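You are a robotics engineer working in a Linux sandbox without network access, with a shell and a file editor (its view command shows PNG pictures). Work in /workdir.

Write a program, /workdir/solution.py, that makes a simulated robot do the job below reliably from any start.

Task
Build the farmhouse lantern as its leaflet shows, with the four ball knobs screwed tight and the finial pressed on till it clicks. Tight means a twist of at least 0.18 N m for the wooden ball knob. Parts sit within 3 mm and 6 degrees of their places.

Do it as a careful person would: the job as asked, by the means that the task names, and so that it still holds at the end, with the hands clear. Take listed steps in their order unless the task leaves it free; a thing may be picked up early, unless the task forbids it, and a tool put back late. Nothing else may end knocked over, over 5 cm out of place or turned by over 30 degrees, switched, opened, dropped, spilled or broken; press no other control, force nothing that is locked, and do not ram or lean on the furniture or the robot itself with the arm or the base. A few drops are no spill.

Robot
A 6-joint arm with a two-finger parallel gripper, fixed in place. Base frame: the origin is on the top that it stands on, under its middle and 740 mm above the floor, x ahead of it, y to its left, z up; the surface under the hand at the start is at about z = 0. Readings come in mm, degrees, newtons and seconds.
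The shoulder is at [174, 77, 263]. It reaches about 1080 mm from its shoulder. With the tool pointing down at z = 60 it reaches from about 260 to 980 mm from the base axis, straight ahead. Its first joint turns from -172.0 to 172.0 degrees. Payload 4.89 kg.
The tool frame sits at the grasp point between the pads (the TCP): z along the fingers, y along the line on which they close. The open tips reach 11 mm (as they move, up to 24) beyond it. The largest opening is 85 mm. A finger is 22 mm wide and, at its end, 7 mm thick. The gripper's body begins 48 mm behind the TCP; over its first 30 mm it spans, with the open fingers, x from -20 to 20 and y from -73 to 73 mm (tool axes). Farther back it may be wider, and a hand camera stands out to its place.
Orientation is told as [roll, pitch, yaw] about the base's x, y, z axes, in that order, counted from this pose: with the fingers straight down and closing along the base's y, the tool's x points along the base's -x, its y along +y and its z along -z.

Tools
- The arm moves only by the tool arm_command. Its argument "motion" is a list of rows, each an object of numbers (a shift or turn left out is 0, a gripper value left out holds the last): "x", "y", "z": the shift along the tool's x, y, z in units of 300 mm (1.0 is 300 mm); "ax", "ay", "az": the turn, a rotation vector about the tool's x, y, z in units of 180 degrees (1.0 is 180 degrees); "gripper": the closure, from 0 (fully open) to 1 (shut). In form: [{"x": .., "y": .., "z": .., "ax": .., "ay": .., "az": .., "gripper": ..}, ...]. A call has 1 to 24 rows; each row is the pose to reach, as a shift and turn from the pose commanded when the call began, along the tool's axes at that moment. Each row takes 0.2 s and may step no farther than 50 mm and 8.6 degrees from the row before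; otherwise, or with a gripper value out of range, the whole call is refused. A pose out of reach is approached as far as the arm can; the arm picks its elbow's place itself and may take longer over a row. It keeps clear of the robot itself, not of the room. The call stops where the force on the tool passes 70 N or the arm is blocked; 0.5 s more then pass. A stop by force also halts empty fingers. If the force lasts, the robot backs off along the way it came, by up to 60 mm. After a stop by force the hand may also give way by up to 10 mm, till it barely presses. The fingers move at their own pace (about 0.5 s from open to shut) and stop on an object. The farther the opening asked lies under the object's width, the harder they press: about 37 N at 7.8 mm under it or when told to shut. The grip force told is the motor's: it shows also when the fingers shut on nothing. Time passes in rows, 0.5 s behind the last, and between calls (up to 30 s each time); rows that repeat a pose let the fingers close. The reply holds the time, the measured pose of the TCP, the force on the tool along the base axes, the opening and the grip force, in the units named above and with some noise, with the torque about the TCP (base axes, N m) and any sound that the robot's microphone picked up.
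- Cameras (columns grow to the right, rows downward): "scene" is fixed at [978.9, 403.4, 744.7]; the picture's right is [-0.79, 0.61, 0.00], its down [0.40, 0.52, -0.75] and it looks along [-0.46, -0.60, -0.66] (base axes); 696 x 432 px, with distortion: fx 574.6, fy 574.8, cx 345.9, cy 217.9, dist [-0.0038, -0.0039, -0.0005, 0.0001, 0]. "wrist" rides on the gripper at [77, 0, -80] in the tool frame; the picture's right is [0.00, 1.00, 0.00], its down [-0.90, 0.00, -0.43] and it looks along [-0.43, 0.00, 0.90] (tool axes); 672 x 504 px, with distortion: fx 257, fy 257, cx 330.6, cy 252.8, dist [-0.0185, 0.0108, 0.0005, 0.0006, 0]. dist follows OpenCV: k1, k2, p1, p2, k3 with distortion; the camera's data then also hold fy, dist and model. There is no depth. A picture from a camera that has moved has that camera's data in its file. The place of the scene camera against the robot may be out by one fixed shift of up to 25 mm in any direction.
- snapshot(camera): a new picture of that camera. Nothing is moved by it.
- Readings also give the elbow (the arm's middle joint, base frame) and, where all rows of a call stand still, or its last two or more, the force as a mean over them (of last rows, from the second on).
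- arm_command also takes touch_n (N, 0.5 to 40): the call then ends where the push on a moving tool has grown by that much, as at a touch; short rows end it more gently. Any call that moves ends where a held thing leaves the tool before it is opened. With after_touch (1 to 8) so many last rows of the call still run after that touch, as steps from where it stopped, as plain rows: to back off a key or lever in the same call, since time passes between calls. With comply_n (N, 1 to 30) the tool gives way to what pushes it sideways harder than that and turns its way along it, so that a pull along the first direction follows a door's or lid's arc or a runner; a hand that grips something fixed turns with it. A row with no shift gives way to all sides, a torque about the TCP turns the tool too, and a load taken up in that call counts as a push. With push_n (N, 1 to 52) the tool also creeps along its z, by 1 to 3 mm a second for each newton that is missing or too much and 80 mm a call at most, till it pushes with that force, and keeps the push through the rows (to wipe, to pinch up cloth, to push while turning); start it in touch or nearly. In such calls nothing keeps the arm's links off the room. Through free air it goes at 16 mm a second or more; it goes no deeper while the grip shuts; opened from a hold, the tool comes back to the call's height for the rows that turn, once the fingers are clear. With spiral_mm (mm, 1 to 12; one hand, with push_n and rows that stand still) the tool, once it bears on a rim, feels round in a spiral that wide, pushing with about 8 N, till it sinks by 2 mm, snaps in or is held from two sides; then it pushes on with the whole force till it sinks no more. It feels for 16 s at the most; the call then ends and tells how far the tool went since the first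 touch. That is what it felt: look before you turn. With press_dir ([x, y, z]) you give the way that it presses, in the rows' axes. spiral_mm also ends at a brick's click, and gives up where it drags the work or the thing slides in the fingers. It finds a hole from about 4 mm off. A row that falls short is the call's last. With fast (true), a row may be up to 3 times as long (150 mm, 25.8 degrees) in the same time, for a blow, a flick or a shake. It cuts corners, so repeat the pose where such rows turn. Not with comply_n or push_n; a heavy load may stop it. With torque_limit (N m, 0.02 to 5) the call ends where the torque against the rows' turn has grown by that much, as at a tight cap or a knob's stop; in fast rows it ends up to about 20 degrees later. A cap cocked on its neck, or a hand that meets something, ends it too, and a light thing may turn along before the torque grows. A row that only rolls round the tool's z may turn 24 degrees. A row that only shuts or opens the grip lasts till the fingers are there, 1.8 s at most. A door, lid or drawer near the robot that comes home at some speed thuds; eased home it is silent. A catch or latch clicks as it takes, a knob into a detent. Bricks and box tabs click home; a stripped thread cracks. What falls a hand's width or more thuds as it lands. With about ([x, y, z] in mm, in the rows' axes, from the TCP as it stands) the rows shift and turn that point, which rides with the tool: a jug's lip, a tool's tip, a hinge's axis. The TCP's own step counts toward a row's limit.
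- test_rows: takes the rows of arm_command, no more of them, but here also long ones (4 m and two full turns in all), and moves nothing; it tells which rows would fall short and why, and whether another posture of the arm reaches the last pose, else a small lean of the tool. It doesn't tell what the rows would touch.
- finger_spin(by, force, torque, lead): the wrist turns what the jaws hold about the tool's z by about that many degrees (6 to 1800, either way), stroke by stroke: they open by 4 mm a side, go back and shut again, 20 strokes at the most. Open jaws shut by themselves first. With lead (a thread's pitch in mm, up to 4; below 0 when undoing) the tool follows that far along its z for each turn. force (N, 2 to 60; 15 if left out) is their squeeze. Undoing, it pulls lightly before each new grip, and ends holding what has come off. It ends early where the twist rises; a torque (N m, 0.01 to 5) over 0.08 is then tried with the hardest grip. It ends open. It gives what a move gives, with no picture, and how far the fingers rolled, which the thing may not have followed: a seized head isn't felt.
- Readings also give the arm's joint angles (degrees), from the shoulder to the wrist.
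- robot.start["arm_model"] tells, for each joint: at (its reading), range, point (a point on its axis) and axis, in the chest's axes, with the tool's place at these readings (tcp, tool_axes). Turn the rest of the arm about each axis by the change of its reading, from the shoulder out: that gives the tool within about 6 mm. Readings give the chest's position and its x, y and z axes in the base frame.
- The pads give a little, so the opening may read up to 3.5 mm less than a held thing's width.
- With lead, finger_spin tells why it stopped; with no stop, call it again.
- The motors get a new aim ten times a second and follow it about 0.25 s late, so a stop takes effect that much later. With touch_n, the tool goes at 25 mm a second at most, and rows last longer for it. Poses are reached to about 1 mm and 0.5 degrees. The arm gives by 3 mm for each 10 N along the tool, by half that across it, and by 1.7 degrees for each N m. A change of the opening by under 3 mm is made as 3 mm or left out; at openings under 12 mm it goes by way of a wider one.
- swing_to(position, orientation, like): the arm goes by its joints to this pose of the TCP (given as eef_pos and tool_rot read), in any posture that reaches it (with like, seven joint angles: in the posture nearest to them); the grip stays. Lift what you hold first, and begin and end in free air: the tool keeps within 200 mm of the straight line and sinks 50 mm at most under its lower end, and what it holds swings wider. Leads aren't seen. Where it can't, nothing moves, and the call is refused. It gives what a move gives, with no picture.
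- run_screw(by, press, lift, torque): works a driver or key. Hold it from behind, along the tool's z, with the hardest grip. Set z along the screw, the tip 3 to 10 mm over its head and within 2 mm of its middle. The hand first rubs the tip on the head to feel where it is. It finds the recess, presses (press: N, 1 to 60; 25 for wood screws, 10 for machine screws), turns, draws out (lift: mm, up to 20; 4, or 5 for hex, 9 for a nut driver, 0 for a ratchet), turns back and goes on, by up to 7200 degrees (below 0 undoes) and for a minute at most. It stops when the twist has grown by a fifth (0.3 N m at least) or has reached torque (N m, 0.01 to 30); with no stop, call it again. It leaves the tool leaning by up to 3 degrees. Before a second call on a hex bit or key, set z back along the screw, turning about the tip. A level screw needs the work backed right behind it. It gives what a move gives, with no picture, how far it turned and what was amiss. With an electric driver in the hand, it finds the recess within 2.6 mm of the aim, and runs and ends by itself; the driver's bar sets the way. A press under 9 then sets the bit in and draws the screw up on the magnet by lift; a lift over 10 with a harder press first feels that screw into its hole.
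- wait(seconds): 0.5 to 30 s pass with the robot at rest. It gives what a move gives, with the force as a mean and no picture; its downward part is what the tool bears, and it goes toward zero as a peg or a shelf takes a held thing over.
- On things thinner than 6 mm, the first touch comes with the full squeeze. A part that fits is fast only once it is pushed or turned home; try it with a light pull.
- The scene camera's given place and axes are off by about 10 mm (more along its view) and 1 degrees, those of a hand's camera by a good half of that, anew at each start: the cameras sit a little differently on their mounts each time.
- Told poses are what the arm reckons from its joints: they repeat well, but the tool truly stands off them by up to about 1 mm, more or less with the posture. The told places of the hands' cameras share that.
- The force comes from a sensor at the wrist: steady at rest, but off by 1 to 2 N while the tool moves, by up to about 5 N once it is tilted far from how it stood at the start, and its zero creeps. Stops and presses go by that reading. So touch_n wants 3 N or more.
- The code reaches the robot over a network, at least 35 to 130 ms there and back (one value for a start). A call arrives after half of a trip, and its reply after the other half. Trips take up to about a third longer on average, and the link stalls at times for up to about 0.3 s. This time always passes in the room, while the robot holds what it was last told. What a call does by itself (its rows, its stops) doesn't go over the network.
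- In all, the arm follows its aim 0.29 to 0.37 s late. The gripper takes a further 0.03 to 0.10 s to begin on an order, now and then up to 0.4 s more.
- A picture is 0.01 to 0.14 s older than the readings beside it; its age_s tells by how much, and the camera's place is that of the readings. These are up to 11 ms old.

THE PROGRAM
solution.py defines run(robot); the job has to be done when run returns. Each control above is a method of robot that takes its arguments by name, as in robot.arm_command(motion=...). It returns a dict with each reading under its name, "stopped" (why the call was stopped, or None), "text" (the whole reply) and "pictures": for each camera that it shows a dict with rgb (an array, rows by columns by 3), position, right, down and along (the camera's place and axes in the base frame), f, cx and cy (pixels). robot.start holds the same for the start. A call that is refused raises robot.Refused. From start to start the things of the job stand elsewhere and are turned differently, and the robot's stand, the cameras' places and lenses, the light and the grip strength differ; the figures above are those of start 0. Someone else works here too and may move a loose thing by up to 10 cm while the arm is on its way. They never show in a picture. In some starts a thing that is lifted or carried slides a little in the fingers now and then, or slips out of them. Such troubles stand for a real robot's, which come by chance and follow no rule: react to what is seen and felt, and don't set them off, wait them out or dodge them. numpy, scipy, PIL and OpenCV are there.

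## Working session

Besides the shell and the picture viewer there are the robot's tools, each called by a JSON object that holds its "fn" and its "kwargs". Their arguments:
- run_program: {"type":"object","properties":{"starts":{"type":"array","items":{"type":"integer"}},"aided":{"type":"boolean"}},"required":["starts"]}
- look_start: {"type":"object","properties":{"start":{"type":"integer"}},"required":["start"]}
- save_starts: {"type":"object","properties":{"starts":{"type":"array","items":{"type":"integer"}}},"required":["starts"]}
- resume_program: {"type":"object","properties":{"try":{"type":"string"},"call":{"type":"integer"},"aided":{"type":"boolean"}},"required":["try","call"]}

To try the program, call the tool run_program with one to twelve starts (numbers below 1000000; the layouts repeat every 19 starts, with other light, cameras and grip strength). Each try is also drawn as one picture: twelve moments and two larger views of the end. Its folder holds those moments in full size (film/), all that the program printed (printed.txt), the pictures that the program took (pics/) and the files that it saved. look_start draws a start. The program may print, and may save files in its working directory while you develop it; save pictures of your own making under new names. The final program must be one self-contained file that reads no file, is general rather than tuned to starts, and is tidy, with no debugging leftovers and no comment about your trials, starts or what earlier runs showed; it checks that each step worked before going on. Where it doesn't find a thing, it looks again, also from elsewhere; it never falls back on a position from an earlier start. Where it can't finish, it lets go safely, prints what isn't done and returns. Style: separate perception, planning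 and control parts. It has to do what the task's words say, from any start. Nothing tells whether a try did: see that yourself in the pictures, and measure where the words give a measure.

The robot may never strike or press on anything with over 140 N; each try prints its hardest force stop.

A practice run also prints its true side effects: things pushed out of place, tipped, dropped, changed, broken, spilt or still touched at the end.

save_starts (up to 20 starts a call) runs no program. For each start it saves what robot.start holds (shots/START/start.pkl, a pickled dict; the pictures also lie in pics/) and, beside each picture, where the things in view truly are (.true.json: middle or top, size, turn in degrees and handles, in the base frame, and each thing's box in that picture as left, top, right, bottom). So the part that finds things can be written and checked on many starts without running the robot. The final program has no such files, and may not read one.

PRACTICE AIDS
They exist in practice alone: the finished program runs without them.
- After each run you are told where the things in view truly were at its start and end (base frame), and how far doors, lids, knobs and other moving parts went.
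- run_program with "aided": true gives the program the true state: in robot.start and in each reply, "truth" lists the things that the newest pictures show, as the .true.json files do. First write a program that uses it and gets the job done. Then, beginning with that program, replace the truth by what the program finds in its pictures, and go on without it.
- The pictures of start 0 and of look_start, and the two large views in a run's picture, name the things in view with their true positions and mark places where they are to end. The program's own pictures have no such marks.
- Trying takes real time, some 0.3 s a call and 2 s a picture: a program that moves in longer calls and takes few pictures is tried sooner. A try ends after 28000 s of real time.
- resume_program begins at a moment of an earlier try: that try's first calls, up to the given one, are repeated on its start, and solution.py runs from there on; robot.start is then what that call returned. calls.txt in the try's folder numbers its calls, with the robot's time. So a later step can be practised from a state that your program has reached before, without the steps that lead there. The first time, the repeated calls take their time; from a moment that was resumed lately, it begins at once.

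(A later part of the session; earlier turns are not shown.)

```bash
cd /workdir && sed -n 330,760p solution.py
```

```text
    def at(self, height, x=0.0, y=0.0):
        return apply(self.pose, (x, y, height))

    def edges(self, eye):
        points, tangents = self.shape.edges(apply(inv(self.pose), eye))
        return apply(self.pose, points), tangents @ self.pose[:3, :3].T

    def moved(self, frame):
        return Part(self.shape, frame @ self.pose, self.score)

    def turned(self, rot, pivot):
        return self.moved(about(pivot, rot))

    def distance(self, points, exact=40.0):
        """Distance from the part's surface; beyond the exact range it may be told too small."""
        local = apply(inv(self.pose), points)
        out = np.maximum(np.hypot(local[..., 0], local[..., 1]) - self.shape.radius,
                         np.maximum(-local[..., 2], local[..., 2] - self.shape.height))
        near = out < exact
        if near.any():
            out[near] = self.shape.distance(local[near])
        return out


def resting(shape, rot, place):
    """A part so turned, with its middle over a place and its lowest point at the place's height."""
    frame = pose(-rot[:, 2] * shape.height / 2 * (1, 1, 0), rot)
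    return Part(shape, shifted(frame, place - apply(frame, shape.surface)[:, 2].min() * EZ))


ROD_OFFSET, ROD_TOP, SLAB_TOP, STUD_TOP, BORE = 50.0, 178.0, 22.0, 29.0, 3.65
LEDGE = 158.0                 # where the thinner, threaded end of a rod begins
CUP_FLOOR, CUP_HOLE, ROOF_PLATE, ROOF_SEAT = 12.5, 5.2, 8.0, 48.0
WAX, FLAME = 69.6, 75.0       # heights of the candle's rim and of its flame's middle
ROD_PLACES = [(x * ROD_OFFSET, y * ROD_OFFSET) for x, y in ((1, 1), (-1, 1), (-1, -1), (1, -1))]

BASE = Shape("base",
             [Block((149.7, 149.7), 4, SLAB_TOP, spacing=5),
              Lathe([(0, SLAB_TOP), (3.9, SLAB_TOP), (3.9, STUD_TOP - 1), (2.9, STUD_TOP), (0, STUD_TOP)])]
             + [Lathe([(0, SLAB_TOP), (2.8, SLAB_TOP), (2.8, ROD_TOP - 1), (2, ROD_TOP), (0, ROD_TOP)], at, 4)
                for at in ROD_PLACES], [], ROD_TOP, 107, (-0.5, -0.02, -0.05))
CUP = Shape("cup", [Lathe([(0, 0), (28.8, 0), (28.8, 21.5), (25.7, 21.5), (25.7, CUP_FLOOR), (0, CUP_FLOOR)])],
            [Bore((0, 0, CUP_FLOOR), 25.5, 1), Bore((0, 0, 0), CUP_HOLE, -1)], 22, 30, (0.1, -0.02, -0.03))
CANDLE = Shape("candle", [Lathe([(0, 0), (24.9, 0), (24.9, WAX), (20.2, WAX), (19, 66), (0, 66)], spacing=3),
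                          Lathe([(0, 66), (1.5, 68), (3.3, 73), (0, 84)])], [], 84, 25, (0.25, 0.03, 0.09))
RAIL = Shape("rail", [Block((127.8, 23.8), 0, 13.9)],
             [Bore((x, 0, z), BORE, up) for x in (-ROD_OFFSET, ROD_OFFSET) for z, up in ((0, -1), (13.9, 1))],
             14, 66, (-0.4, 0.27, 0.27))
SPINDLE = Shape("spindle",
                [Lathe([(0, 0), (12, 0), (12, 12), (9.5, 15), (12, 20), (12, 60), (9.5, 65), (12, 68), (12, 80), (0, 80)])],
                [Bore((0, 0, 0), 3.45, -1), Bore((0, 0, 80), 3.45, 1)], 80, 12, (0.25, 0.0, 0.0))
ROOF = Shape("roof",
             [Block((133.8, 133.8), 0, ROOF_PLATE), Block((70, 70), ROOF_PLATE, 26, (32, 32), spacing=9),
              Block((32, 32), 26, ROOF_SEAT), Lathe([(0, ROOF_SEAT), (2.8, ROOF_SEAT), (2.8, 55), (2, 56), (0, 56)])],
             [Bore((*at, ROOF_PLATE), BORE, 1) for at in ROD_PLACES], 56, 95, (-1.4, -0.02, -0.06))
KNOB = Shape("knob", [Lathe([(0, 0), (9.9, 0), (9.9, 2.5), (13.9, 8), (13.9, 20.3), (9.2, 25.9), (5.6, 29.5), (0, 29.5)])],
             [Bore((0, 0, 0), 3.15, -1)], 30, 14, (0.1, 0.1, 0.17), contrast=0.02)
FINIAL = Shape("finial", [Lathe([(0, 0), (11, 0), (11, 12), (7, 16), (10.5, 22.5), (9.7, 25.5), (0.5, 42.4), (0, 42.4)])],
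               [Bore((0, 0, 0), 3.1, -1)], 42, 11, (0.25, 0.0, 0.0))
KIT = {BASE: 1, ROOF: 1, RAIL: 8, CANDLE: 1, CUP: 1, SPINDLE: 4, FINIAL: 1, KNOB: 4}

FLOORS = (0.0, 9.0)               # the table's top and the mat's
TABLE_TONE, MAT_TONE, FLAME_TONE = (0.04, 0.10, 0.165), (0.1, 0.0, 0.0), (0.1, 0.13, 0.32)
STANDING = 22.0                   # a part that is tilted less counts as standing


@dataclass(eq=False)
class Rest:
    """A way in which a shape can lie on a level floor."""
    shape: Shape
    roll: float               # about the shape's x axis, from upright
    lift: float               # of its middle over the floor
    mark: float               # height of its plainest outline
    width: float              # of its narrow side, seen from above
    yaws: tuple = (0,)

    def part(self, place, floor, yaw):
        rot = spin(EZ, yaw) @ spin(EX, self.roll)
        return Part(self.shape, pose(np.array([*place, floor + self.lift]) - rot[:, 2] * self.shape.height / 2, rot))


RESTS = [Rest(BASE, 0, 89, SLAB_TOP, 150, range(0, 90, 3)),
         Rest(ROOF, 0, 28, ROOF_PLATE, 134, range(0, 90, 3)),
         Rest(RAIL, 0, 7, 14, 24, range(0, 180, 4)),
         Rest(RAIL, 90, 12, 24, 14, range(0, 180, 4)),
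         Rest(CANDLE, 0, 42, 70, 50),
         Rest(CANDLE, 90, 25, 25, 50, range(0, 360, 12)),
         Rest(CUP, 0, 11, 21, 58),
         Rest(SPINDLE, 0, 40, 80, 24),
         Rest(SPINDLE, 90, 12, 12, 24, range(0, 180, 9)),
         Rest(FINIAL, 90, 11, 11, 22, range(0, 360, 15)),
         Rest(FINIAL, 0, 21, 12, 22),
         Rest(KNOB, 0, 15, 14, 28),
         Rest(KNOB, 90, 14, 14, 28, range(0, 360, 30))]


@dataclass
class Grip:
    """How a part is taken."""
    width: float
    tips: float               # height of the finger tips over its foot, when it stands
    turns: range              # the hand's possible turns about its axis
    waist: float = None       # where along its axis it is taken, when it lies


ROUND = range(0, 360, 15)
GRIPS = {CUP: Grip(57.6, 6, ROUND, 11), CANDLE: Grip(50, 44, ROUND, 40), SPINDLE: Grip(24, 63, ROUND, 45),
         KNOB: Grip(28, 10, ROUND, 16), FINIAL: Grip(22, 4, ROUND, 13.5),
         RAIL: Grip(24, 3, range(0, 360, 180)), ROOF: Grip(32, 29, range(0, 360, 90))}


@dataclass
class Step:
    """One part of the lantern, with its seat in the base's frame."""
    shape: Shape
    seat: np.ndarray
    entry: float              # height of its foot where it meets what guides it
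    view_from: tuple          # where it is held, from there and in the hand's axes, to look at both

    @property
    def rise(self):
        return self.entry - self.seat[2, 3]

    @property
    def pin(self):
        """For a part that goes on the roof: the pin that takes it, in the base's frame."""
        profile = [(0, 0), (2.8, 0), (2.8, self.rise - 1), (2, self.rise), (0, self.rise)]
        return Part(Shape("pin", [Lathe(profile, spacing=1.0)], [], self.rise, 3, BASE.tone), self.seat)


def leaflet_steps():
    def rails(height, turn):
        return [Step(RAIL, pose(rot=spin(EZ, turn)) @ pose((0, side * ROD_OFFSET, height)), ROD_TOP, (0, 28, -22))
                for side in (1, -1)]

    spindles = SLAB_TOP + 2 * RAIL.height
    upper = spindles + SPINDLE.height
    roof = upper + 2 * RAIL.height
    return [Step(CUP, pose((0, 0, SLAB_TOP)), STUD_TOP, (0, 0, -75)),
            Step(CANDLE, pose((0, 0, SLAB_TOP + CUP_FLOOR)), SLAB_TOP + CUP.height, (0, 0, -55)),
            *rails(SLAB_TOP, 0), *rails(SLAB_TOP + RAIL.height, 90),
            *(Step(SPINDLE, pose((*place, spindles)), ROD_TOP, (0, 0, -45)) for place in ROD_PLACES),
            *rails(upper, 90), *rails(upper + RAIL.height, 0),
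            Step(ROOF, pose((0, 0, roof)), ROD_TOP, (-40, 0, -22)),
            *(Step(KNOB, pose((*place, roof + ROOF_PLATE)), ROD_TOP, (0, 0, -32)) for place in ROD_PLACES),
            Step(FINIAL, pose((0, 0, roof + ROOF_SEAT)), roof + ROOF.height, (0, 0, -28))]


# ======================================================================================================================
# Perception
# ======================================================================================================================

class Camera:
    """The hand camera: its lens, its place on the hand and its colour cast."""

    def __init__(self, picture, tool):
        self.focal = np.array([picture["f"], picture.get("fy", picture["f"])], float)
        self.centre = np.array([picture["cx"], picture["cy"]], float)
        self.dist = np.array(picture.get("dist", np.zeros(5)), float)
        self.size = np.array(picture["rgb"].shape[1::-1])
        self.told_mount = pose(CAMERA_PLACE, tool[:3, :3].T @ self.told_axes(picture))
        self.mount = self.told_mount
        self.cast = np.zeros(3, np.float32)

    @staticmethod
    def told_axes(picture):
        return Rotation.from_matrix(np.c_[picture["right"], picture["down"], picture["along"]]).as_matrix()

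    def pixels(self, local):
        """Pixels of points given in the camera's frame; those out of its field go far outside the picture."""
        xy = local[..., :2] / np.maximum(local[..., 2:], 1e-3)
        xy = np.clip(xy, -2.5, 2.5)
        x, y = xy[..., 0], xy[..., 1]
        k1, k2, p1, p2, k3 = self.dist
        r2 = x * x + y * y
        gain = 1 + r2 * (k1 + r2 * (k2 + r2 * k3))
        bent = np.stack([x * gain + 2 * p1 * x * y + p2 * (r2 + 2 * x * x),
                         y * gain + p1 * (r2 + 2 * y * y) + 2 * p2 * x * y], -1)
        return bent * self.focal + self.centre

    def rays(self, pixels):
        matrix = np.array([[self.focal[0], 0, self.centre[0]], [0, self.focal[1], self.centre[1]], [0, 0, 1]])
        xy = cv2.undistortPoints(np.asarray(pixels, float).reshape(-1, 1, 2), matrix, self.dist)[:, 0]
        return np.c_[xy, np.ones(len(xy))]


class View:
    """One picture of the hand camera, with the pose of the hand that took it."""

    def __init__(self, camera, picture, place, opening):
        self.camera = camera
        self.rgb = np.ascontiguousarray(picture["rgb"])
        self.tool = pose(place, camera.told_axes(picture) @ camera.told_mount[:3, :3].T)
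        self.opening = opening
        self.smooth = cv2.GaussianBlur(self.rgb.astype(np.float32), (0, 0), 0.6)
        self._free = self._tones = None

    def refresh(self):
        self._free = self._tones = None

    @property
    def frame(self):
        return self.tool @ self.camera.mount

    @property
    def eye(self):
        return self.frame[:3, 3]

    def project(self, points):
        return self.camera.pixels(apply(inv(self.frame), points))

    def rays(self, pixels):
        return unit(self.camera.rays(pixels) @ self.frame[:3, :3].T)

    @property
    def tones(self):
        """Log brightness, redness and yellowness, freed of the colour cast."""
        if self._tones is None:
            log = np.log(self.smooth + 12.0) - self.camera.cast
            r, g, b = log[..., 0], log[..., 1], log[..., 2]
            self._tones = np.dstack([(r + g + b) / 3, r - g, g - b])
        return self._tones

    @property
    def free(self):
        """1 where the picture is not hidden by the hand itself."""
        if self._free is None:
            mask = np.ones(self.rgb.shape[:2], np.uint8)
            for block in finger_blocks(self.opening):
                outline = self.camera.pixels(apply(inv(self.camera.mount), block))
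                cv2.fillConvexPoly(mask, cv2.convexHull(np.round(outline).astype(np.int32)), 0)
            mask[[0, -1]] = mask[:, [0, -1]] = 0
            self._free = cv2.erode(mask, np.ones((5, 5), np.uint8))
        return self._free

    def sample(self, pixels, image=None):
        pixels = np.asarray(pixels, np.float32)
        grid = pixels if pixels.ndim == 3 else pixels[:, None]
        out = cv2.remap(self.tones if image is None else image, grid, None, cv2.INTER_LINEAR)
        return out if pixels.ndim == 3 else out[:, 0]

    def sees(self, pixels):
        return self.sample(pixels, self.free) > 0

    def depths(self, parts):
        """For each pixel, how far from the eye it would show one of the parts."""
        depths = np.full(self.rgb.shape[:2], 1e4, np.float32)
        for part in parts:
            points = part.surface[self.sees(self.project(part.surface))]
            columns, rows = np.round(self.project(points)).astype(int).T
            np.minimum.at(depths, (rows, columns), np.linalg.norm(points - self.eye, axis=1))
        return cv2.erode(depths, np.ones((7, 7)))


def matched_rays(views):
    """Pairs of rays (in the camera's frame) that see the same speck of the room in two views."""
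    sift = cv2.SIFT_create(1200, contrastThreshold=0.012, enable_precise_upscale=True)
    found = []
    for view in views:
        mask = cv2.erode(view.free, np.ones((41, 41), np.uint8))
        marks, looks = sift.detectAndCompute(cv2.cvtColor(view.rgb, cv2.COLOR_RGB2GRAY), mask)
        found.append((view.camera.rays([m.pt for m in marks]), looks) if len(marks) > 8 else None)
    matcher, pairs = cv2.BFMatcher(), []
    for i, j in itertools.combinations(range(len(views)), 2):
        if found[i] and found[j]:
            for best, second in matcher.knnMatch(found[i][1], found[j][1], k=2):
                if best.distance < 0.72 * second.distance:
                    pairs.append((i, j, *found[i][0][best.queryIdx], *found[j][0][best.trainIdx]))
    return np.array(pairs).reshape(-1, 8)


def calibrate(camera, views):
    """Finds where the camera truly sits on the hand; gives the specks that it located on the way."""
    pairs = matched_rays(views)
    tools = np.array([view.tool for view in views])

    def meet(step, pairs):
        frames = tools @ nudged(camera.told_mount, step)
        first, second = frames[pairs[:, 0].astype(int)], frames[pairs[:, 1].astype(int)]
        a = np.einsum("nij,nj->ni", first[:, :3, :3], pairs[:, 2:5])
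        b = np.einsum("nij,nj->ni", second[:, :3, :3], pairs[:, 5:8])
        across, apart = np.cross(a, b), second[:, :3, 3] - first[:, :3, 3]
        square = (across ** 2).sum(1) + 1e-12
        far_a = (np.cross(apart, b) * across).sum(1) / square
        far_b = (np.cross(apart, a) * across).sum(1) / square
        miss = (apart * across).sum(1) / np.sqrt(square) / (np.hypot(far_a, far_b) + 1e-6) * camera.focal[0]
        return miss, first[:, :3, 3] + far_a[:, None] * a

    miss, specks = meet(np.zeros(6), pairs)
    pairs = pairs[(abs(miss) < 16) & (specks[:, 2] > -50) & (specks[:, 2] < 280)]
    if len(pairs) < 60:
        raise Trouble("the hand camera could not be calibrated")
    step = np.zeros(6)
    for scale in (4.0, 1.2, 0.35):
        step = least_squares(lambda s: meet(s, pairs)[0], step, loss="cauchy", f_scale=scale).x
    miss, specks = meet(step, pairs)
    on_table = pairs[(abs(miss) < 0.6) & (abs(specks[:, 2]) < 4.5)]
    step = least_squares(lambda s: np.r_[meet(s, pairs)[0], 0.1 * meet(s, on_table)[1][:, 2]], step,
                         loss="cauchy", f_scale=0.35).x
    camera.mount = nudged(camera.told_mount, step)
    for view in views:
        view.refresh()
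    miss, specks = meet(step, pairs)
    return specks[abs(miss) < 0.6]


SIGHT_STEPS = np.r_[2.0, 4, 7, 11, np.arange(16, 200, 7)]


@dataclass
class Evidence:
    """The edges that pictures show next to a part's outline."""
    offsets: np.ndarray       # pixels from the outline, three candidates for each point
    strengths: np.ndarray
    by_part: np.ndarray       # how the outline's points move in the picture when the part is nudged
    by_mount: np.ndarray      # the same for the camera's mount
    source: np.ndarray        # which view each point is from

    def weigh(self, moved, blur):
        """For each point: how well an edge supports it, and where that edge is."""
        likely = self.strengths * np.exp(-0.5 * ((self.offsets - moved[:, None]) / blur) ** 2)
        total = likely.sum(1)
        return total / (total + 0.15), (likely * self.offsets).sum(1) / (total + 1e-9)

    def score(self, moved):
        """The share of the outline that lies on edges, averaged with that share for its worst level direction."""
        support = (self.strengths * np.exp(-0.5 * ((self.offsets - moved[:, None]) / 0.8) ** 2)).max(1)
        shifts = self.by_part[:, :2]
        shares = np.linalg.eigvals(np.linalg.solve(shifts.T @ shifts + 1e-6 * np.eye(2), shifts.T * support @ shifts))
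        return float((support.mean() + shares.real.min()) / 2 * len(support) / (len(support) + 5))


def visible_outline(part, view, others=()):
    eye = view.eye
    points, tangents = part.edges(eye)
    if len(points):
        keep = view.sees(view.project(points))
        points, tangents = points[keep], tangents[keep]
    if len(points):
        towards = unit(eye - points)
        sight = points[:, None] + towards[:, None] * SIGHT_STEPS[:, None]
        keep = abs((towards * tangents).sum(1)) < 0.97
        keep &= part.distance(sight[:, SIGHT_STEPS < part.shape.height + part.shape.radius], 1).min(1) > -0.35
        for other in others:
            if other is not part:
                keep &= other.distance(sight, 1).min(1) > 0.5
        points, tangents = points[keep], tangents[keep]
    return points, tangents


def gather(part, views, span, others=()):
    """Looks for edges within span pixels of the part's outline."""
    steps = np.arange(-span - 1, span + 1.01, 0.5)
    rows = []
    for index, view in enumerate(views):
        points, tangents = visible_outline(part, view, others)
        if len(points) < 6:
            continue
        pixels = view.project(points)
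        slopes = (view.project(points[:, None] + 0.1 * np.eye(3)) - pixels[:, None]) / 0.1
        along = unit(np.einsum("nk,nkj->nj", tangents, slopes))
        across = along[:, ::-1] * (1, -1)
        line = pixels[:, None] + across[:, None] * steps[:, None]
        colour = np.mean([view.sample(line + side * along[:, None], view.smooth) for side in (-1, 0, 1)], axis=0)
        change = (colour[:, 2:] - colour[:, :-2]) / (colour.mean((1, 2), keepdims=True) + 25)
        grey = change.mean(2)
        edge = np.sqrt(grey ** 2 + 1.5 * ((change - grey[..., None]) ** 2).sum(2)) * view.sees(line[:, 1:-1])
        before, here, after = edge[:, :-2], edge[:, 1:-1], edge[:, 2:]
        peaks = np.where((here > before) & (here >= after) & (before * after > 0), here, 0)
        offsets = steps[2:-2] + 0.25 * (before - after) / np.minimum(before - 2 * here + after, -1e-6)
        best = np.argsort(-peaks, axis=1)[:, :3]
        peaks = np.take_along_axis(peaks, best, 1) ** 2
        shift = np.einsum("nkj,nj->nk", slopes, across)
        turning = np.radians(1.0)
        rows.append((np.clip(np.take_along_axis(offsets, best, 1), -99, 99), peaks / (peaks + part.shape.contrast ** 2),
                     np.c_[shift, np.cross(points - part.pose[:3, 3], shift) * turning],
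                     -np.c_[shift @ view.tool[:3, :3], np.cross(points - view.eye, shift) @ view.tool[:3, :3] * turning],
                     np.full(len(points), index)))
    return Evidence(*(np.concatenate(column) for column in zip(*rows))) if rows else None


def stiffness(shift, turn, frame=None):
    """How firmly a fit is held to its first guess, given the guess's doubts along and about the frame's axes."""
    axes = np.kron(np.eye(2), np.eye(3) if frame is None else frame[:3, :3])
    return axes @ np.diag(1 / np.r_[np.broadcast_to(shift, 3), np.broadcast_to(turn, 3)] ** 2) @ axes.T


def fit(part, views, held_by, spans=(5, 3, 2), others=()):
    """The part, moved till its outline lies on the edges in the views; its score tells how well (0 to 1)."""
    guess, part = part.pose, Part(part.shape, part.pose)
    for span in spans:
        evidence = gather(part, views, span, others)
        if evidence is None:
            return Part(part.shape, guess)
        astray = np.r_[part.pose[:3, 3] - guess[:3, 3], turn_of(part.pose @ inv(guess))]
        step = np.zeros(6)
        for blur in np.geomspace(span / 2, max(span / 6, 0.5), 7):
            weight, offset = evidence.weigh(evidence.by_part @ step, blur)
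            weighted = evidence.by_part.T * weight * 0.5
            step = np.linalg.solve(weighted @ evidence.by_part + held_by, weighted @ offset - held_by @ astray)
        part = Part(part.shape, nudged(part.pose, step), evidence.score(evidence.by_part @ step))
    return part


def refine_mount(camera, sightings, others):
    """Improves the camera's calibration from parts that were each fitted in several views: (part, views) pairs."""
    normal, pull = stiffness(1.5, 0.2), np.zeros(6)
    for part, views in sightings:
        evidence = gather(part, views, 2, others)
        if evidence is not None:
            weight, offset = evidence.weigh(np.zeros(len(evidence.offsets)), 0.6)
            slopes = np.c_[evidence.by_mount, evidence.by_part]
            both, right = slopes.T * weight @ slopes, slopes.T * weight @ offset
            share = both[:6, 6:] @ inv(both[6:, 6:] + stiffness(5.0, 2.0))
            normal += both[:6, :6] - share @ both[6:, :6]
            pull += right[:6] - share @ right[6:]
    camera.mount = nudged(camera.mount, np.linalg.solve(normal, pull))


class Chart:
    """The views laid flat on level planes over a region: what lies in such a plane is sharp there."""
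    STEP = 1.5

    def __init__(self, views, low, high, known=()):
        self.views, self.low = views, np.array(low, float)
        self.depths = [view.depths(known) for view in views]
        x, y = (np.arange(a, b, self.STEP) for a, b in zip(low, high))
        self.grid = np.dstack(np.meshgrid(x, y))
        self._edges, self._tones = {}, {}

    def cell(self, place):
```

```bash
cd /workdir && sed -n 1735,2050p solution.py
```

```text
                backed(pose(place, spin(level(side), lean) @ hand_down(yaw + turn)), distance + farther))
               for turn in (0, -45, 45, -90, 90, -135, 135, 180) for lean in (0, 20, 36) for farther in (0, 45, 100)
               for side in range(0, 360, 45 if lean else 360)]
    for _, tool in sorted(options, key=lambda option: option[0]):
        sight = apply(tool, CAMERA_PLACE) - place
        if (angle_between(sight, EZ) < 48 and all(angle_between(sight, view.eye - place) > 25 for view in views)
                and all(screen.distance(place + unit(sight) * SIGHT_STEPS[4:, None]).min() > 10 for screen in screens)
                and room.hand_gap(tool, FULL_OPENING, obstacles) > 15 and room.reachable(tool, obstacles)):
            yield tool


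# ======================================================================================================================
# Control
# ======================================================================================================================

class Arm:
    """Moves the hand, and keeps track of the pose that the robot was last told."""
    ROWS, ROW_TURN = 22, 7.6

    def __init__(self, robot):
        self.robot = robot
        self.clicked = False      # whether a click was heard
        self.hindered = False     # whether a link met something in the last move, or its reach ran out
        self.note(robot.start)
        self.aim = self.tool
        self.camera = Camera(robot.start["pictures"]["wrist"], self.tool)

    def note(self, reply):
        self.reply, self.opening = reply, reply["opening"]
        self.clicked |= bool(re.search("heard:.*(click|snap)", reply["text"]))
        self.tool = pose(reply["eef_pos"], Rotation.from_euler("xyz", reply["tool_rot"], degrees=True).as_matrix() @ FINGERS_DOWN)

    @property
    def yaw(self):
        return hand_yaw(self.tool)

    def rows(self, poses, opening):
        rows, turn = [], np.zeros(3)
        for step in inv(self.aim) @ np.array(poses):
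            short = turn_of(step)
            turn = min((short, short - 360 * unit(short)), key=lambda option: np.linalg.norm(option - turn))
            rows.append(dict(zip(("x", "y", "z", "ax", "ay", "az"), np.r_[step[:3, 3] / 300, turn / 180].tolist())))
        if opening is not None:
            rows[0]["gripper"] = float(np.clip((FULL_OPENING - opening) / 86, 0, 1)) if opening else 1.0
        return rows

    def call(self, control, **arguments):
        try:
            return getattr(self.robot, control)(**arguments)
        except self.robot.Refused as refusal:
            raise Trouble(f"the robot refused a call: {refusal}") from refusal

    def can_follow(self, way, then=(), opening=None):
        """Whether the robot finds a way, and some poses after it, within its reach."""
        keys = [*way[::-(len(way) // 20 + 1)][::-1], *then]
        text = self.call("test_rows", motion=self.rows(keys, opening))["text"]
        return "fall short" not in text

    def send(self, poses, opening=None, **options):
        """Sends one call; gives the reason if the hand did not get to the last pose."""
        rows = self.rows(poses, opening)
        way = np.linalg.norm((poses[-1] - self.aim)[:3, 3])
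        self.note(self.call("arm_command", motion=rows, **options))
        self.aim = poses[-1]
        error = np.r_[(self.tool - self.aim)[:3, 3], turn_of(self.tool @ inv(self.aim))]
        text = self.reply["text"]
        self.hindered = "leant on" in text or (abs(error).max() > 3 and "out of reach" in text)
        stopped = self.reply["stopped"] or ("it was hindered" if self.hindered else None)
        loaded = np.linalg.norm(self.reply["force"]) > 6
        if stopped or (abs(error).max() > 3 and not loaded):
            self.aim = self.tool
        elif way > 1.5 and not loaded:
            self.aim = nudged(self.aim, error * np.repeat((0.25 if way < 100 else 0.6, 0.5), 3))
        return stopped

    def through(self, *keys, pace=45.0, opening=None, **options):
        """Goes in straight lines through the key poses, so many mm a row; gives the reason if it was stopped."""
        poses = [self.aim]
        for key in keys:
            step = np.r_[(key - poses[-1])[:3, 3], turn_of(key @ inv(poses[-1]))]
            count = int(np.ceil(max(np.linalg.norm(step[:3]) / pace, np.linalg.norm(step[3:]) / self.ROW_TURN) - 1e-3))
            poses += [nudged(poses[-1], step * share) for share in np.linspace(0, 1, count + 1)[1:]]
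        poses = poses[1:] + [keys[-1]] * (1 if options else 2)
        for first in range(0, len(poses), self.ROWS):
            stopped = self.send(poses[first:first + self.ROWS], opening if first == 0 else None, **options)
            if stopped:
                return stopped
        return None

    def set_opening(self, opening):
        """Opens or shuts the fingers; 0 shuts them hard."""
        self.send([self.aim] * 2, opening)

    def look(self):
        picture = self.call("snapshot", camera="wrist")["pictures"]["wrist"]
        return View(self.camera, picture, self.tool[:3, 3], self.opening)

    def screw(self, degrees, torque, pitch):
        """Turns what is between the fingers, and leaves them open; gives the twist at which it stopped, or 0."""
        self.note(self.call("finger_spin", by=degrees, force=15, torque=torque, lead=pitch))
        self.aim = self.tool
        reason = self.reply["stopped"] or ""
        told = re.search(r"at about ([\d.]+) N m", reason)
        return torque if "torque asked for" in reason else float(told[1]) if told else 0.0


# ======================================================================================================================
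# The job
# ======================================================================================================================

TABLE_LOW, TABLE_HIGH = (-150, -600), (1050, 110)
SURVEY = [((600, -100, 290), 0, 0), ((830, -100, 270), 0, 0), ((800, -330, 270), 0, 0), ((800, -350, 270), -70, 0),
          ((600, -370, 290), -90, 0), ((400, -370, 290), -90, 0), ((190, -400, 290), -110, 0), ((130, -400, 290), -170, 0),
          ((300, -280, 290), -180, 0), ((500, -200, 290), -180, 0), ((500, -200, 290), -90, 25), ((500, -250, 290), 0, -20),
          ((400, -130, 290), 70, 0), ((680, -130, 290), 90, 0)]
SEARCH_PLACES = [np.array([x, y, FLOORS[1]]) for x in (30, 280, 540, 800) for y in (-480, -260, -40) if x > 100 or y < -300]
SEARCH_REACH = 180.0
PROBES = [(0, 0), (0, 0), (1.8, 0), (-1.8, 0), (0, 1.8), (0, -1.8)]
ENTERED = {KNOB: 3.5, FINIAL: 4.0}    # how far these slip on to their pins before they resist
KNOB_TORQUE, KNOB_TIGHT, KNOB_PITCH = 0.26, 0.22, 1.0     # N m asked for, N m accepted, mm a turn
FINIAL_PUSHES = (20, 27, 34, 42)
CONE_HEIGHT = 38.7                    # where the tips of the nearly shut fingers bear on the finial


class Builder:
    def __init__(self, robot):
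        self.arm, self.chain = Arm(robot), Chain(robot.start)
        self.room = None
        self.held = None          # the part in the hand, in the tool's frame
        self.width = None         # the opening at which it was gripped
        self.last_place = None    # where a part was last handled
        self.goal = None          # the pose for which the hand last set out
        self.doubts = []          # places where things may not be as they were last seen
        self.alarms = []          # what single pictures have called into question in the present step
        self.fast = False         # whether the part of the present step is screwed tight or has clicked

    # ---- moving ----

    def move(self, *keys, **options):
        """Goes through the key poses; tells whether a touch ended the move."""
        stopped = self.arm.through(*keys, **options)
        if self.held and self.arm.opening < self.width - 5:
            name, self.held = self.held.shape.name, None
            self.doubts.append(self.arm.tool[:3, 3] * (1, 1, 0))
            raise Slipped(f"the {name} slipped out of the fingers")
        if stopped and "touch_n" not in options or self.arm.hindered:
            raise Blocked(f"the arm was stopped: {stopped}")
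        return bool(stopped)

    def travel(self, goal, opening=None, then=()):
        """Goes over everything to a pose, if the robot can get there and on through further ones."""
        arm = self.arm
        keys = self.room.route(arm.aim, goal, max(arm.opening, opening or 0), self.held)
        self.goal = then[0] if then else goal
        if not arm.can_follow(keys, then, opening):
            self.room.shunned.append((self.goal, (0, 2)))
            raise OutOfReach("a pose is out of the robot's reach")
        self.move(*keys, opening=opening)

    # ---- looking ----

    def confirmed(self, good, alarm):
        """Whether a single picture bears out what is expected; if not, that is a trouble, unless a closer look has
        twice found nothing amiss."""
        if not good and self.alarms.count(alarm) < 2:
            self.alarms.append(alarm)
            raise Trouble(alarm)
        return good

    def survey(self):
        """Looks over the whole table, calibrates the camera and finds the kit."""
        arm, views = self.arm, []
        self.move(shifted(arm.tool, max(300 - arm.tool[2, 3], 0) * EZ))
        for place, yaw, lean in SURVEY:
            self.move(pose(place, hand_down(yaw, lean)))
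            views.append(arm.look())
        specks = calibrate(arm.camera, views)
        balance_colours(arm.camera, views, TABLE_LOW, TABLE_HIGH)
        parts = find_parts(views, TABLE_LOW, TABLE_HIGH, KIT)
        if not any(part.shape is BASE for part in parts):
            raise Trouble("the base was not found")
        parts = [examine(part, best_views(part, views, 8), parts) if part.shape is BASE else part for part in parts]
        for _ in range(3):
            refine_mount(arm.camera, [(part, best_views(part, views, 8)) for part in parts if part.score > 0.55], parts)
            parts = [fit(part, best_views(part, views, 8), stiffness(3, 3), (3, 2), parts) for part in parts]
        fixtures = Fixtures(Chart(views, TABLE_LOW, TABLE_HIGH), specks, [part for part in parts if part.shape in (BASE, ROOF)])
        self.room = Room(self.chain, fixtures, [tidied(part) for part in parts])
        self.last_place = self.room.base.middle

    def look_at(self, place, count, distance, screens=None):
        """Views of a place from several sides, past the screens or else past all parts round it."""
        views = []
        if screens is None:
            screens = [part for part in [Room.PLATE, *self.room.near(place, 150)] if part.distance(place[None])[0] > 12]
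        for tool in look_poses(self.room, place, self.arm.yaw, distance, views, screens):
            with contextlib.suppress(OutOfReach):
                self.travel(tool, None if self.held else FULL_OPENING)
                views.append(self.arm.look())
            if len(views) == count:
                break
        return views

    def recheck(self, part, views):
        """Puts a new fit of a loose part in the place of the old one; strikes the part out if it is not there."""
        room = self.room
        room.loose.remove(part)
        seen = examine(part, views, room.near(part.middle, 150))
        if not credible(seen):
            return None
        room.loose.append(seen)
        return seen

    def examined(self, part, more_views=0):
        """A loose part as it is seen from close by, or None if it is not there."""
        views = self.look_at(part.at(min(part.shape.height / 2, 25)), 2 + (part.shape is KNOB) + more_views,
                             125 + part.shape.radius / 3)
        return self.recheck(part, views) if len(views) > 1 else part

    def look_about(self, place):
        """Takes stock of the loose parts round a place."""
        room, views = self.room, self.look_at(place, 4, 210)
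        for part in list(room.loose):
            if np.linalg.norm((part.middle - place)[:2]) < SEARCH_REACH and len(best_views(part, views)) > 1:
                self.recheck(part, best_views(part, views))
        found = find_parts(views, place[:2] - SEARCH_REACH, place[:2] + SEARCH_REACH, room.missing(), room.parts)
        room.loose += [part for part in found if credible(part)]

    def find(self, step):
        """A loose part for the step, seen from close by; the table is searched if none is where it was."""
        places = [self.last_place] + sorted(SEARCH_PLACES, key=lambda place: np.linalg.norm(place - self.last_place))
        for misses in range(2 * len(places)):
            part = easiest(self.room, step, self.arm.yaw)
            if part:
                seen = self.examined(part, min(misses + self.room.is_propped(part), 2))
                if seen:
                    return seen
                self.look_about(part.middle * (1, 1, 0))
            elif places:
                self.look_about(places.pop(0))
        raise Trouble(f"no {step.shape.name} was found")

    def find_lantern(self):
        """Finds the lantern anew: it may have rocked on the mat's edge, or someone may have moved it."""
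        room = self.room
        views = self.look_at(room.base.middle, 4, 270, screens=[])
        base = find_base(room.base, room.built, views, room.near(room.base.middle, 200)[len(room.lantern):])
        if base.score < 0.35:
            raise Trouble("the lantern was not found")
        room.base = base

    def sight(self, step):
        """Sees the held part and what it goes on to in one picture."""
        room, view = self.room, self.arm.look()
        held, landmark = fit_held(self.held, view), room.landmark
        others = [part for part in room.lantern if part.shape is not landmark.shape] + [held]
        seen = fit(landmark, [view], stiffness((3, 3, 0.5), (0.3, 0.3, 2)), (8, 4, 2, 2), others)
        base = room.base.moved(seen.pose @ inv(landmark.pose))
        if landmark.shape is ROOF:
            pin = step.pin.moved(base.pose)
            seen_pin = find_pin(pin, view, [held])
            base = base.moved(pose(seen_pin.middle - pin.middle))
        if self.confirmed(seen.score > 0.3, "the lantern is no longer where it was"):
            room.base = base
        if self.confirmed(held.score > 0.3, f"the {step.shape.name} has shifted in the fingers"):
            self.held = held.moved(inv(view.tool))

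    def inspect(self, step):
        """Looks from several sides for the step's part on the lantern, at any height."""
        room, seat = self.room, self.room.seat(step)
        views = self.look_at(seat.middle, 3, 190)
        room.threaded = find_threaded(seat, np.arange(0, step.rise, 9), views, room.lantern)

    def is_done(self, step):
        part = self.room.threaded
        return bool(part and part.score and np.linalg.norm(part.middle - self.room.seat(step).middle) < 3.5
                    and (self.fast or step.shape not in (KNOB, FINIAL)))

    # ---- handling ----

    def take(self, part, grasp):
        arm, room, name = self.arm, self.room, part.shape.name
        tool = grasp.tool(part)
        self.travel(backed(tool, APPROACH), grasp.opening, [tool, shifted(tool, 25 * EZ)])
        view = arm.look()
        seen = fit(part, [view], stiffness((4, 4, 0.5), (0.7, 0.7, 4)), (8, 4, 2, 2), room.without(part).near(part.middle, 150))
        self.last_place = part.middle * (1, 1, 0)
        self.doubts.append(self.last_place)
        if self.confirmed(seen.score > 0.45 * part.score and np.linalg.norm(seen.middle - part.middle) < 4,
                          f"the {name} is no longer where it was"):
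            part.pose = seen.pose
        tool = grasp.tool(part)
        self.move(backed(tool, 35))
        if self.move(tool, pace=10, touch_n=5) and np.linalg.norm((arm.tool - tool)[:3, 3]) > 2.5:
            room.shunned.append((tool, (1,)))
            raise Trouble(f"the fingers met something on the way to the {name}")
        arm.set_opening(0)
        held = Part(part.shape, inv(grasp.hand))
        held.pose[[0, 2], 3] = (inv(arm.tool) @ part.pose)[[0, 2], 3]
        if not -5 < arm.opening - grasp.width < 3:
            raise Trouble(f"the {name} was missed")
        if part.shape is RAIL:
            self.confirmed(fit_held(held, arm.look()).score > 0.55, "the rail is not gripped where it should be")
        self.doubts.pop()
        self.room = room.without(part)
        self.held, self.width = held, arm.opening
        aside = shifted(arm.aim, way_out(self.room, part, arm.aim, grasp.width))
        self.move(shifted(arm.aim, 4 * EZ), shifted(aside, 4 * EZ), shifted(aside, 25 * EZ), pace=15)

    def release(self, spare):
        self.arm.set_opening(self.width + spare)
        self.held = None
        self.move(backed(self.arm.aim, 12), backed(self.arm.aim, APPROACH), pace=30)

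    def set_down(self, down):
        """Sets the held part down on the mat."""
        arm, tool = self.arm, down.pose @ inv(self.held.pose)
```

```bash
cd /workdir && sed -n 2050,2330p solution.py
```

```text
        arm, tool = self.arm, down.pose @ inv(self.held.pose)
        self.travel(shifted(tool, 30 * EZ), then=[tool, backed(tool, APPROACH)])
        self.move(shifted(tool, -4 * EZ), pace=6, touch_n=4)
        self.last_place = down.middle * (1, 1, 0)
        if (arm.tool - tool)[2, 3] > 11:
            self.doubts.append(self.last_place)
            raise Trouble(f"something is in the way of setting the {down.shape.name} down")
        self.release(10)
        if down.shape in (RAIL, ROOF):
            down = down.turned(align(down.axis, EZ), min(down.surface, key=lambda point: point[2]))
        self.room.loose.append(tidied(Part(down.shape, down.pose, 1.0)))

    def put_aside(self):
        """Sets the held part down on a free place, upright if the hold allows it; the fingers may touch down first."""
        arm, shape, part = self.arm, self.held.shape, self.held.moved(self.arm.tool)
        for slack, rot in itertools.product((4, 10), (np.eye(3), spin(EY, 90), part.pose[:3, :3])):
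            grasp = Grasp(backed(inv(self.held.pose), slack), self.width, self.width + 10, 0, np.eye(4))
            down = clears_floor(shape, rot, grasp) and landing(self.room, part, grasp, rot, arm.yaw)
            if down:
                return self.set_down(down)
        raise Trouble(f"there is no room to set the {shape.name} down")

    def clear_round(self, part):
        """Moves a loose part away that stands close to this one."""
        others = [other for other in self.room.loose if other is not part and other.distance(part.surface, 70).min() < 70]
        for other in sorted(others, key=lambda other: other.distance(part.surface, 70).min()):
            other = self.examined(other)
            plan = other and self.pick(other, None)
            if plan:
                return self.set_down(plan[1])
        raise Trouble(f"the hand can't get at the {part.shape.name}")

    def slide(self, part, tool, pull, after, hooked):
        """Draws a rail over the table with a finger's corner hooked into its hole, or else pushes a part."""
        arm = self.arm
        self.travel(backed(tool, APPROACH), POKE_OPENING, [tool, shifted(tool, pull)])
        self.move(backed(tool, 25))
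        if hooked:
            self.move(backed(tool, 12), shifted(tool, 5 * EZ), shifted(tool, -5 * EZ), pace=2.5, touch_n=3)
            self.move(shifted(arm.tool, -0.7 * EZ))
        else:
            self.move(tool, pace=5, touch_n=4)
        self.move(shifted(arm.aim, pull), pace=4, touch_n=12 if hooked else 6)
        self.move(shifted(arm.aim, 12 * EZ), shifted(backed(arm.aim, APPROACH), 12 * EZ), pace=20)
        self.last_place = (part.middle + after.middle) / 2 * (1, 1, 0)
        part.pose = after.pose
        self.look_about(self.last_place)

    def free(self, part, step):
        """Brings a part that the hand can't grip into the open, or makes room round it."""
        room, has_hole = self.room, part.shape is RAIL and part.tilt < STANDING
        tows = (plan for leans in TOW_LEANS if has_hole for plan in plan_tows(room, part, step, self.arm.yaw, leans))
        shoves = plan_shoves(room, part) if part in room.loose else ()
        for plans in (tows, shoves):
            for plan in itertools.islice(plans, 25):
                with contextlib.suppress(OutOfReach):
                    return self.slide(part, *plan, hooked=plans is tows)
        self.clear_round(part)

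    def withdraw(self):
        """Gets the hand out from between things."""
        arm = self.arm
        if arm.tool[2, 3] < ROD_TOP + 80:
            if not self.held:
                arm.set_opening(min(arm.opening + 10, FULL_OPENING))
            ways = [[backed(arm.aim, back), shifted(backed(arm.aim, back), (70 - back) * EZ)] for back in (40, 20, 0)]
            self.move(*next(filter(arm.can_follow, ways), ways[0]), pace=20)

    def pick(self, part, step):
        """Takes the part in the hand in the best way that the robot can reach; gives the plan, or None."""
        for _ in range(25):
            plan = plan_pick(self.room, part, step, self.arm.yaw)
            with contextlib.suppress(OutOfReach):
                if plan:
                    self.take(part, plan[0])
                return plan
        return None

    def fetch(self, step):
        """Takes a part for the step in the hand, after standing it up or moving it if need be."""
        for _ in range(5):
            part = self.room.threaded or self.find(step)
            plan = self.pick(part, step)
            if plan is None:
                self.free(part, step)
            elif plan[1] is None:
                return
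            else:
                self.set_down(plan[1])
        raise Trouble(f"the {step.shape.name} does not stay as it is set down")

    def wriggle(self, twist):
        """Circles the held part while it bears lightly on a ledge, so that it slips past it."""
        start = self.arm.aim
        self.move(*(start @ pose((0.7 + 0.5 * share) * level(1080 * share) + (1 + 1.5 * share) * EZ,
                                 spin(EZ, twist * np.sin(4 * np.pi * share))) for share in np.linspace(0, 1, 19)),
                  start @ pose(2.5 * EZ))

    def lower(self, step, aim, short):
        """Lowers the held part from over its entry; tells whether it went as deep as it should."""
        arm, up, stalls, left = self.arm, self.room.base.axis, 0, step.rise
        while True:
            self.move(shifted(aim, (short - 2) * up), pace=5, touch_n=5)
            before, left = left, (arm.tool - aim)[:3, 3] @ up
            if left < (step.rise - ENTERED[step.shape] if step.shape in ENTERED else short + 3.5):
                return True
            stalls += before - left < 8
            if stalls > (1 if left > step.rise - 12 else 3):
                return False
            self.wriggle(0.8 if step.shape in (RAIL, ROOF) else 0)

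    def insert(self, step):
        """Threads the held part on and lowers it as far as the hand can go; gives the hand's pose for the seat."""
        room = self.room
        turn = seating(room, step, self.held, self.arm.yaw)
        if turn is None:
            raise Trouble(f"the hand has no room to set the {step.shape.name} on")
        tool, up = seated_hand(room, step, self.held, turn), room.base.axis
        self.travel(shifted(tool, max(step.rise, ROD_TOP - step.seat[2, 3] - 40) * up) @ pose(step.view_from),
                    then=[shifted(tool, release_height(room, step, tool)[0] * up)])
        if step.entry < ROD_TOP:
            self.sight(step)
        for probe in PROBES:
            self.move(shifted(seated_hand(room, step, self.held, turn), step.rise * up) @ pose(step.view_from), pace=30)
            self.sight(step)
            aim, up = seated_hand(room, step, self.held, turn) @ pose((*probe, 0)), room.base.axis
            short, gap = release_height(room, step, aim)
            if not gap:
                raise Trouble(f"the hand has no room to set the {step.shape.name} on")
            self.move(shifted(aim, (step.rise + 14) * up), shifted(aim, (step.rise + 5) * up))
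            if self.lower(step, aim, short):
                return aim
            self.move(shifted(aim, (step.rise + 10) * up), pace=15)
        raise Trouble(f"the {step.shape.name} does not go on")

    def screw_tight(self, seated):
        """Screws the knob between the fingers down its rod till the twist is high enough."""
        arm, up = self.arm, self.room.base.axis
        for _ in range(5):
            if arm.screw(1440, KNOB_TORQUE, KNOB_PITCH) >= KNOB_TIGHT:
                self.fast = True
                return self.release(14)
            if arm.opening < self.width / 2:
                break
            left = max((arm.tool - seated)[:3, 3] @ up, 0)
            self.move(pose(seated[:3, 3] + left * up, align(arm.tool[:3, 2], -up) @ arm.tool[:3, :3]))
        raise Trouble("the knob does not get tight")

    def screw_on_further(self, step):
        """Goes back to a knob that is on its rod, and tightens it."""
        room, knob, seat = self.room, self.room.threaded, self.room.seat(step)
        rise = max((knob.middle - seat.middle) @ seat.axis, 0) * seat.axis
        grasp = best_grasp(room.without(knob), seat, top_grasps(seat, (0,)), self.arm.yaw)
        if not grasp:
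            raise Trouble("the hand has no room to turn the knob")
        seated, self.width = grasp.tool(seat), grasp.width
        self.travel(backed(seated, APPROACH), grasp.opening, [seated])
        self.move(shifted(seated, rise), pace=10, touch_n=5)
        self.screw_tight(seated)

    def press_home(self, step):
        """Presses on the cone of the finial, harder each time, till it clicks."""
        arm, seat = self.arm, self.room.seat(step)
        tool = pose(seat.at(CONE_HEIGHT + tip_reach(POKE_OPENING)), align(arm.tool[:3, 2], -seat.axis) @ arm.tool[:3, :3])
        self.travel(backed(tool, 40), POKE_OPENING, [tool])
        self.move(backed(tool, 10))
        for push in FINIAL_PUSHES:
            if not arm.clicked:
                self.move(backed(tool, -1 - 0.7 * push), pace=2.5, touch_n=push)
        arm.through(backed(tool, 10), pace=10, opening=30)
        self.move(backed(tool, 50))
        self.fast = arm.clicked

    def nudge(self, step):
        """Pushes down the higher end of a rail that has jammed on its rods."""
        seat = self.room.seat(step)
        plan = plan_nudge(self.room, self.room.threaded, seat, self.arm.yaw)
        if not plan:
            raise Trouble("the hand can't get at the jammed rail")
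        first, last = plan
        above = shifted(first, 8 * seat.axis)
        self.travel(backed(above, APPROACH), NUDGE_OPENING, [last])
        self.move(above, pace=20)
        self.move(shifted(last, -3 * seat.axis), pace=3, touch_n=10)
        self.move(above, backed(above, APPROACH), pace=20)

    def set_on(self, step):
        """Puts the held part on the lantern, and makes it fast if it is a knob or the finial."""
        self.fast = self.arm.clicked = False
        try:
            seated = self.insert(step)
        except Slipped:
            if np.linalg.norm((self.doubts[-1] - self.room.base.middle)[:2]) < BASE.radius:
                self.room.threaded = self.room.seat(step)
            raise
        self.room.threaded, self.held = self.room.seat(step), None
        if step.shape is KNOB:
            return self.screw_tight(seated)
        self.release(10)
        if step.shape is FINIAL:
            self.press_home(step)

    def advance(self, step):
        """Does what the step still needs, and takes a look at the outcome."""
        part = self.room.threaded
        if part and step.shape is KNOB:
            self.screw_on_further(step)
        elif part and step.shape is FINIAL:
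            self.press_home(step)
        elif part and step.shape is RAIL and (inv(self.room.base.pose) @ part.pose)[2, 3] < LEDGE - 6:
            self.nudge(step)
        else:
            self.fetch(step)
            self.set_on(step)
        seat = self.room.seat(step)
        self.room.threaded = find_threaded(seat, (0,), [self.arm.look()], self.room.lantern) or seat

    # ---- the whole job ----

    def recover(self, step):
        """Gets back to a known state after a trouble: the hand free and empty, and the table as it is now."""
        self.withdraw()
        self.find_lantern()
        if self.room.threaded:
            self.inspect(step)
        while self.doubts and not self.room.threaded:
            self.look_about(self.doubts.pop())
        for place in sorted(self.room.surroundings, key=lambda place: np.linalg.norm(place - self.last_place)):
            if self.room.missing()[step.shape] > bool(self.held):
                self.look_about(place)
        if self.held:
            self.put_aside()

    def do_step(self, step):
        for attempt in range(10):
            try:
                if attempt:
                    self.recover(step)
                if not self.is_done(step):
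                    self.advance(step)
                if not self.is_done(step):
                    raise Trouble(f"the {step.shape.name} is not firmly on its seat")
                self.room.built.append(step)
                self.room.threaded, self.doubts, self.alarms = None, [], []
                return
            except Trouble as trouble:
                print(f"Trouble with part {len(self.room.built) + 1}: {trouble}.")
                if isinstance(trouble, Blocked) and self.goal is not None:
                    self.room.shunned.append((self.goal, (0, 2)))
                last = trouble
        raise last

    def build(self):
        if self.room is None:
            self.survey()
        for step in leaflet_steps()[len(self.room.built):]:
            self.do_step(step)

    def leave(self):
        """Lets go of what is held, and takes the hand well clear."""
        for action in (self.withdraw, self.put_aside):
            with contextlib.suppress(Trouble):
                if self.held:
                    action()
        with contextlib.suppress(Trouble):
            self.withdraw()
            self.move(shifted(self.arm.aim, max(380 - self.arm.tool[2, 3], 0) * EZ))


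def run(robot):
    builder = Builder(robot)
    try:
        builder.build()
        print("The lantern is built.")
    except Trouble as trouble:
        rest = leaflet_steps()[len(builder.room.built) if builder.room else 0:]
        print(f"Stopped because {trouble}. Not done: {', '.join(step.shape.name for step in rest)}.")
    finally:
        builder.leave()
```

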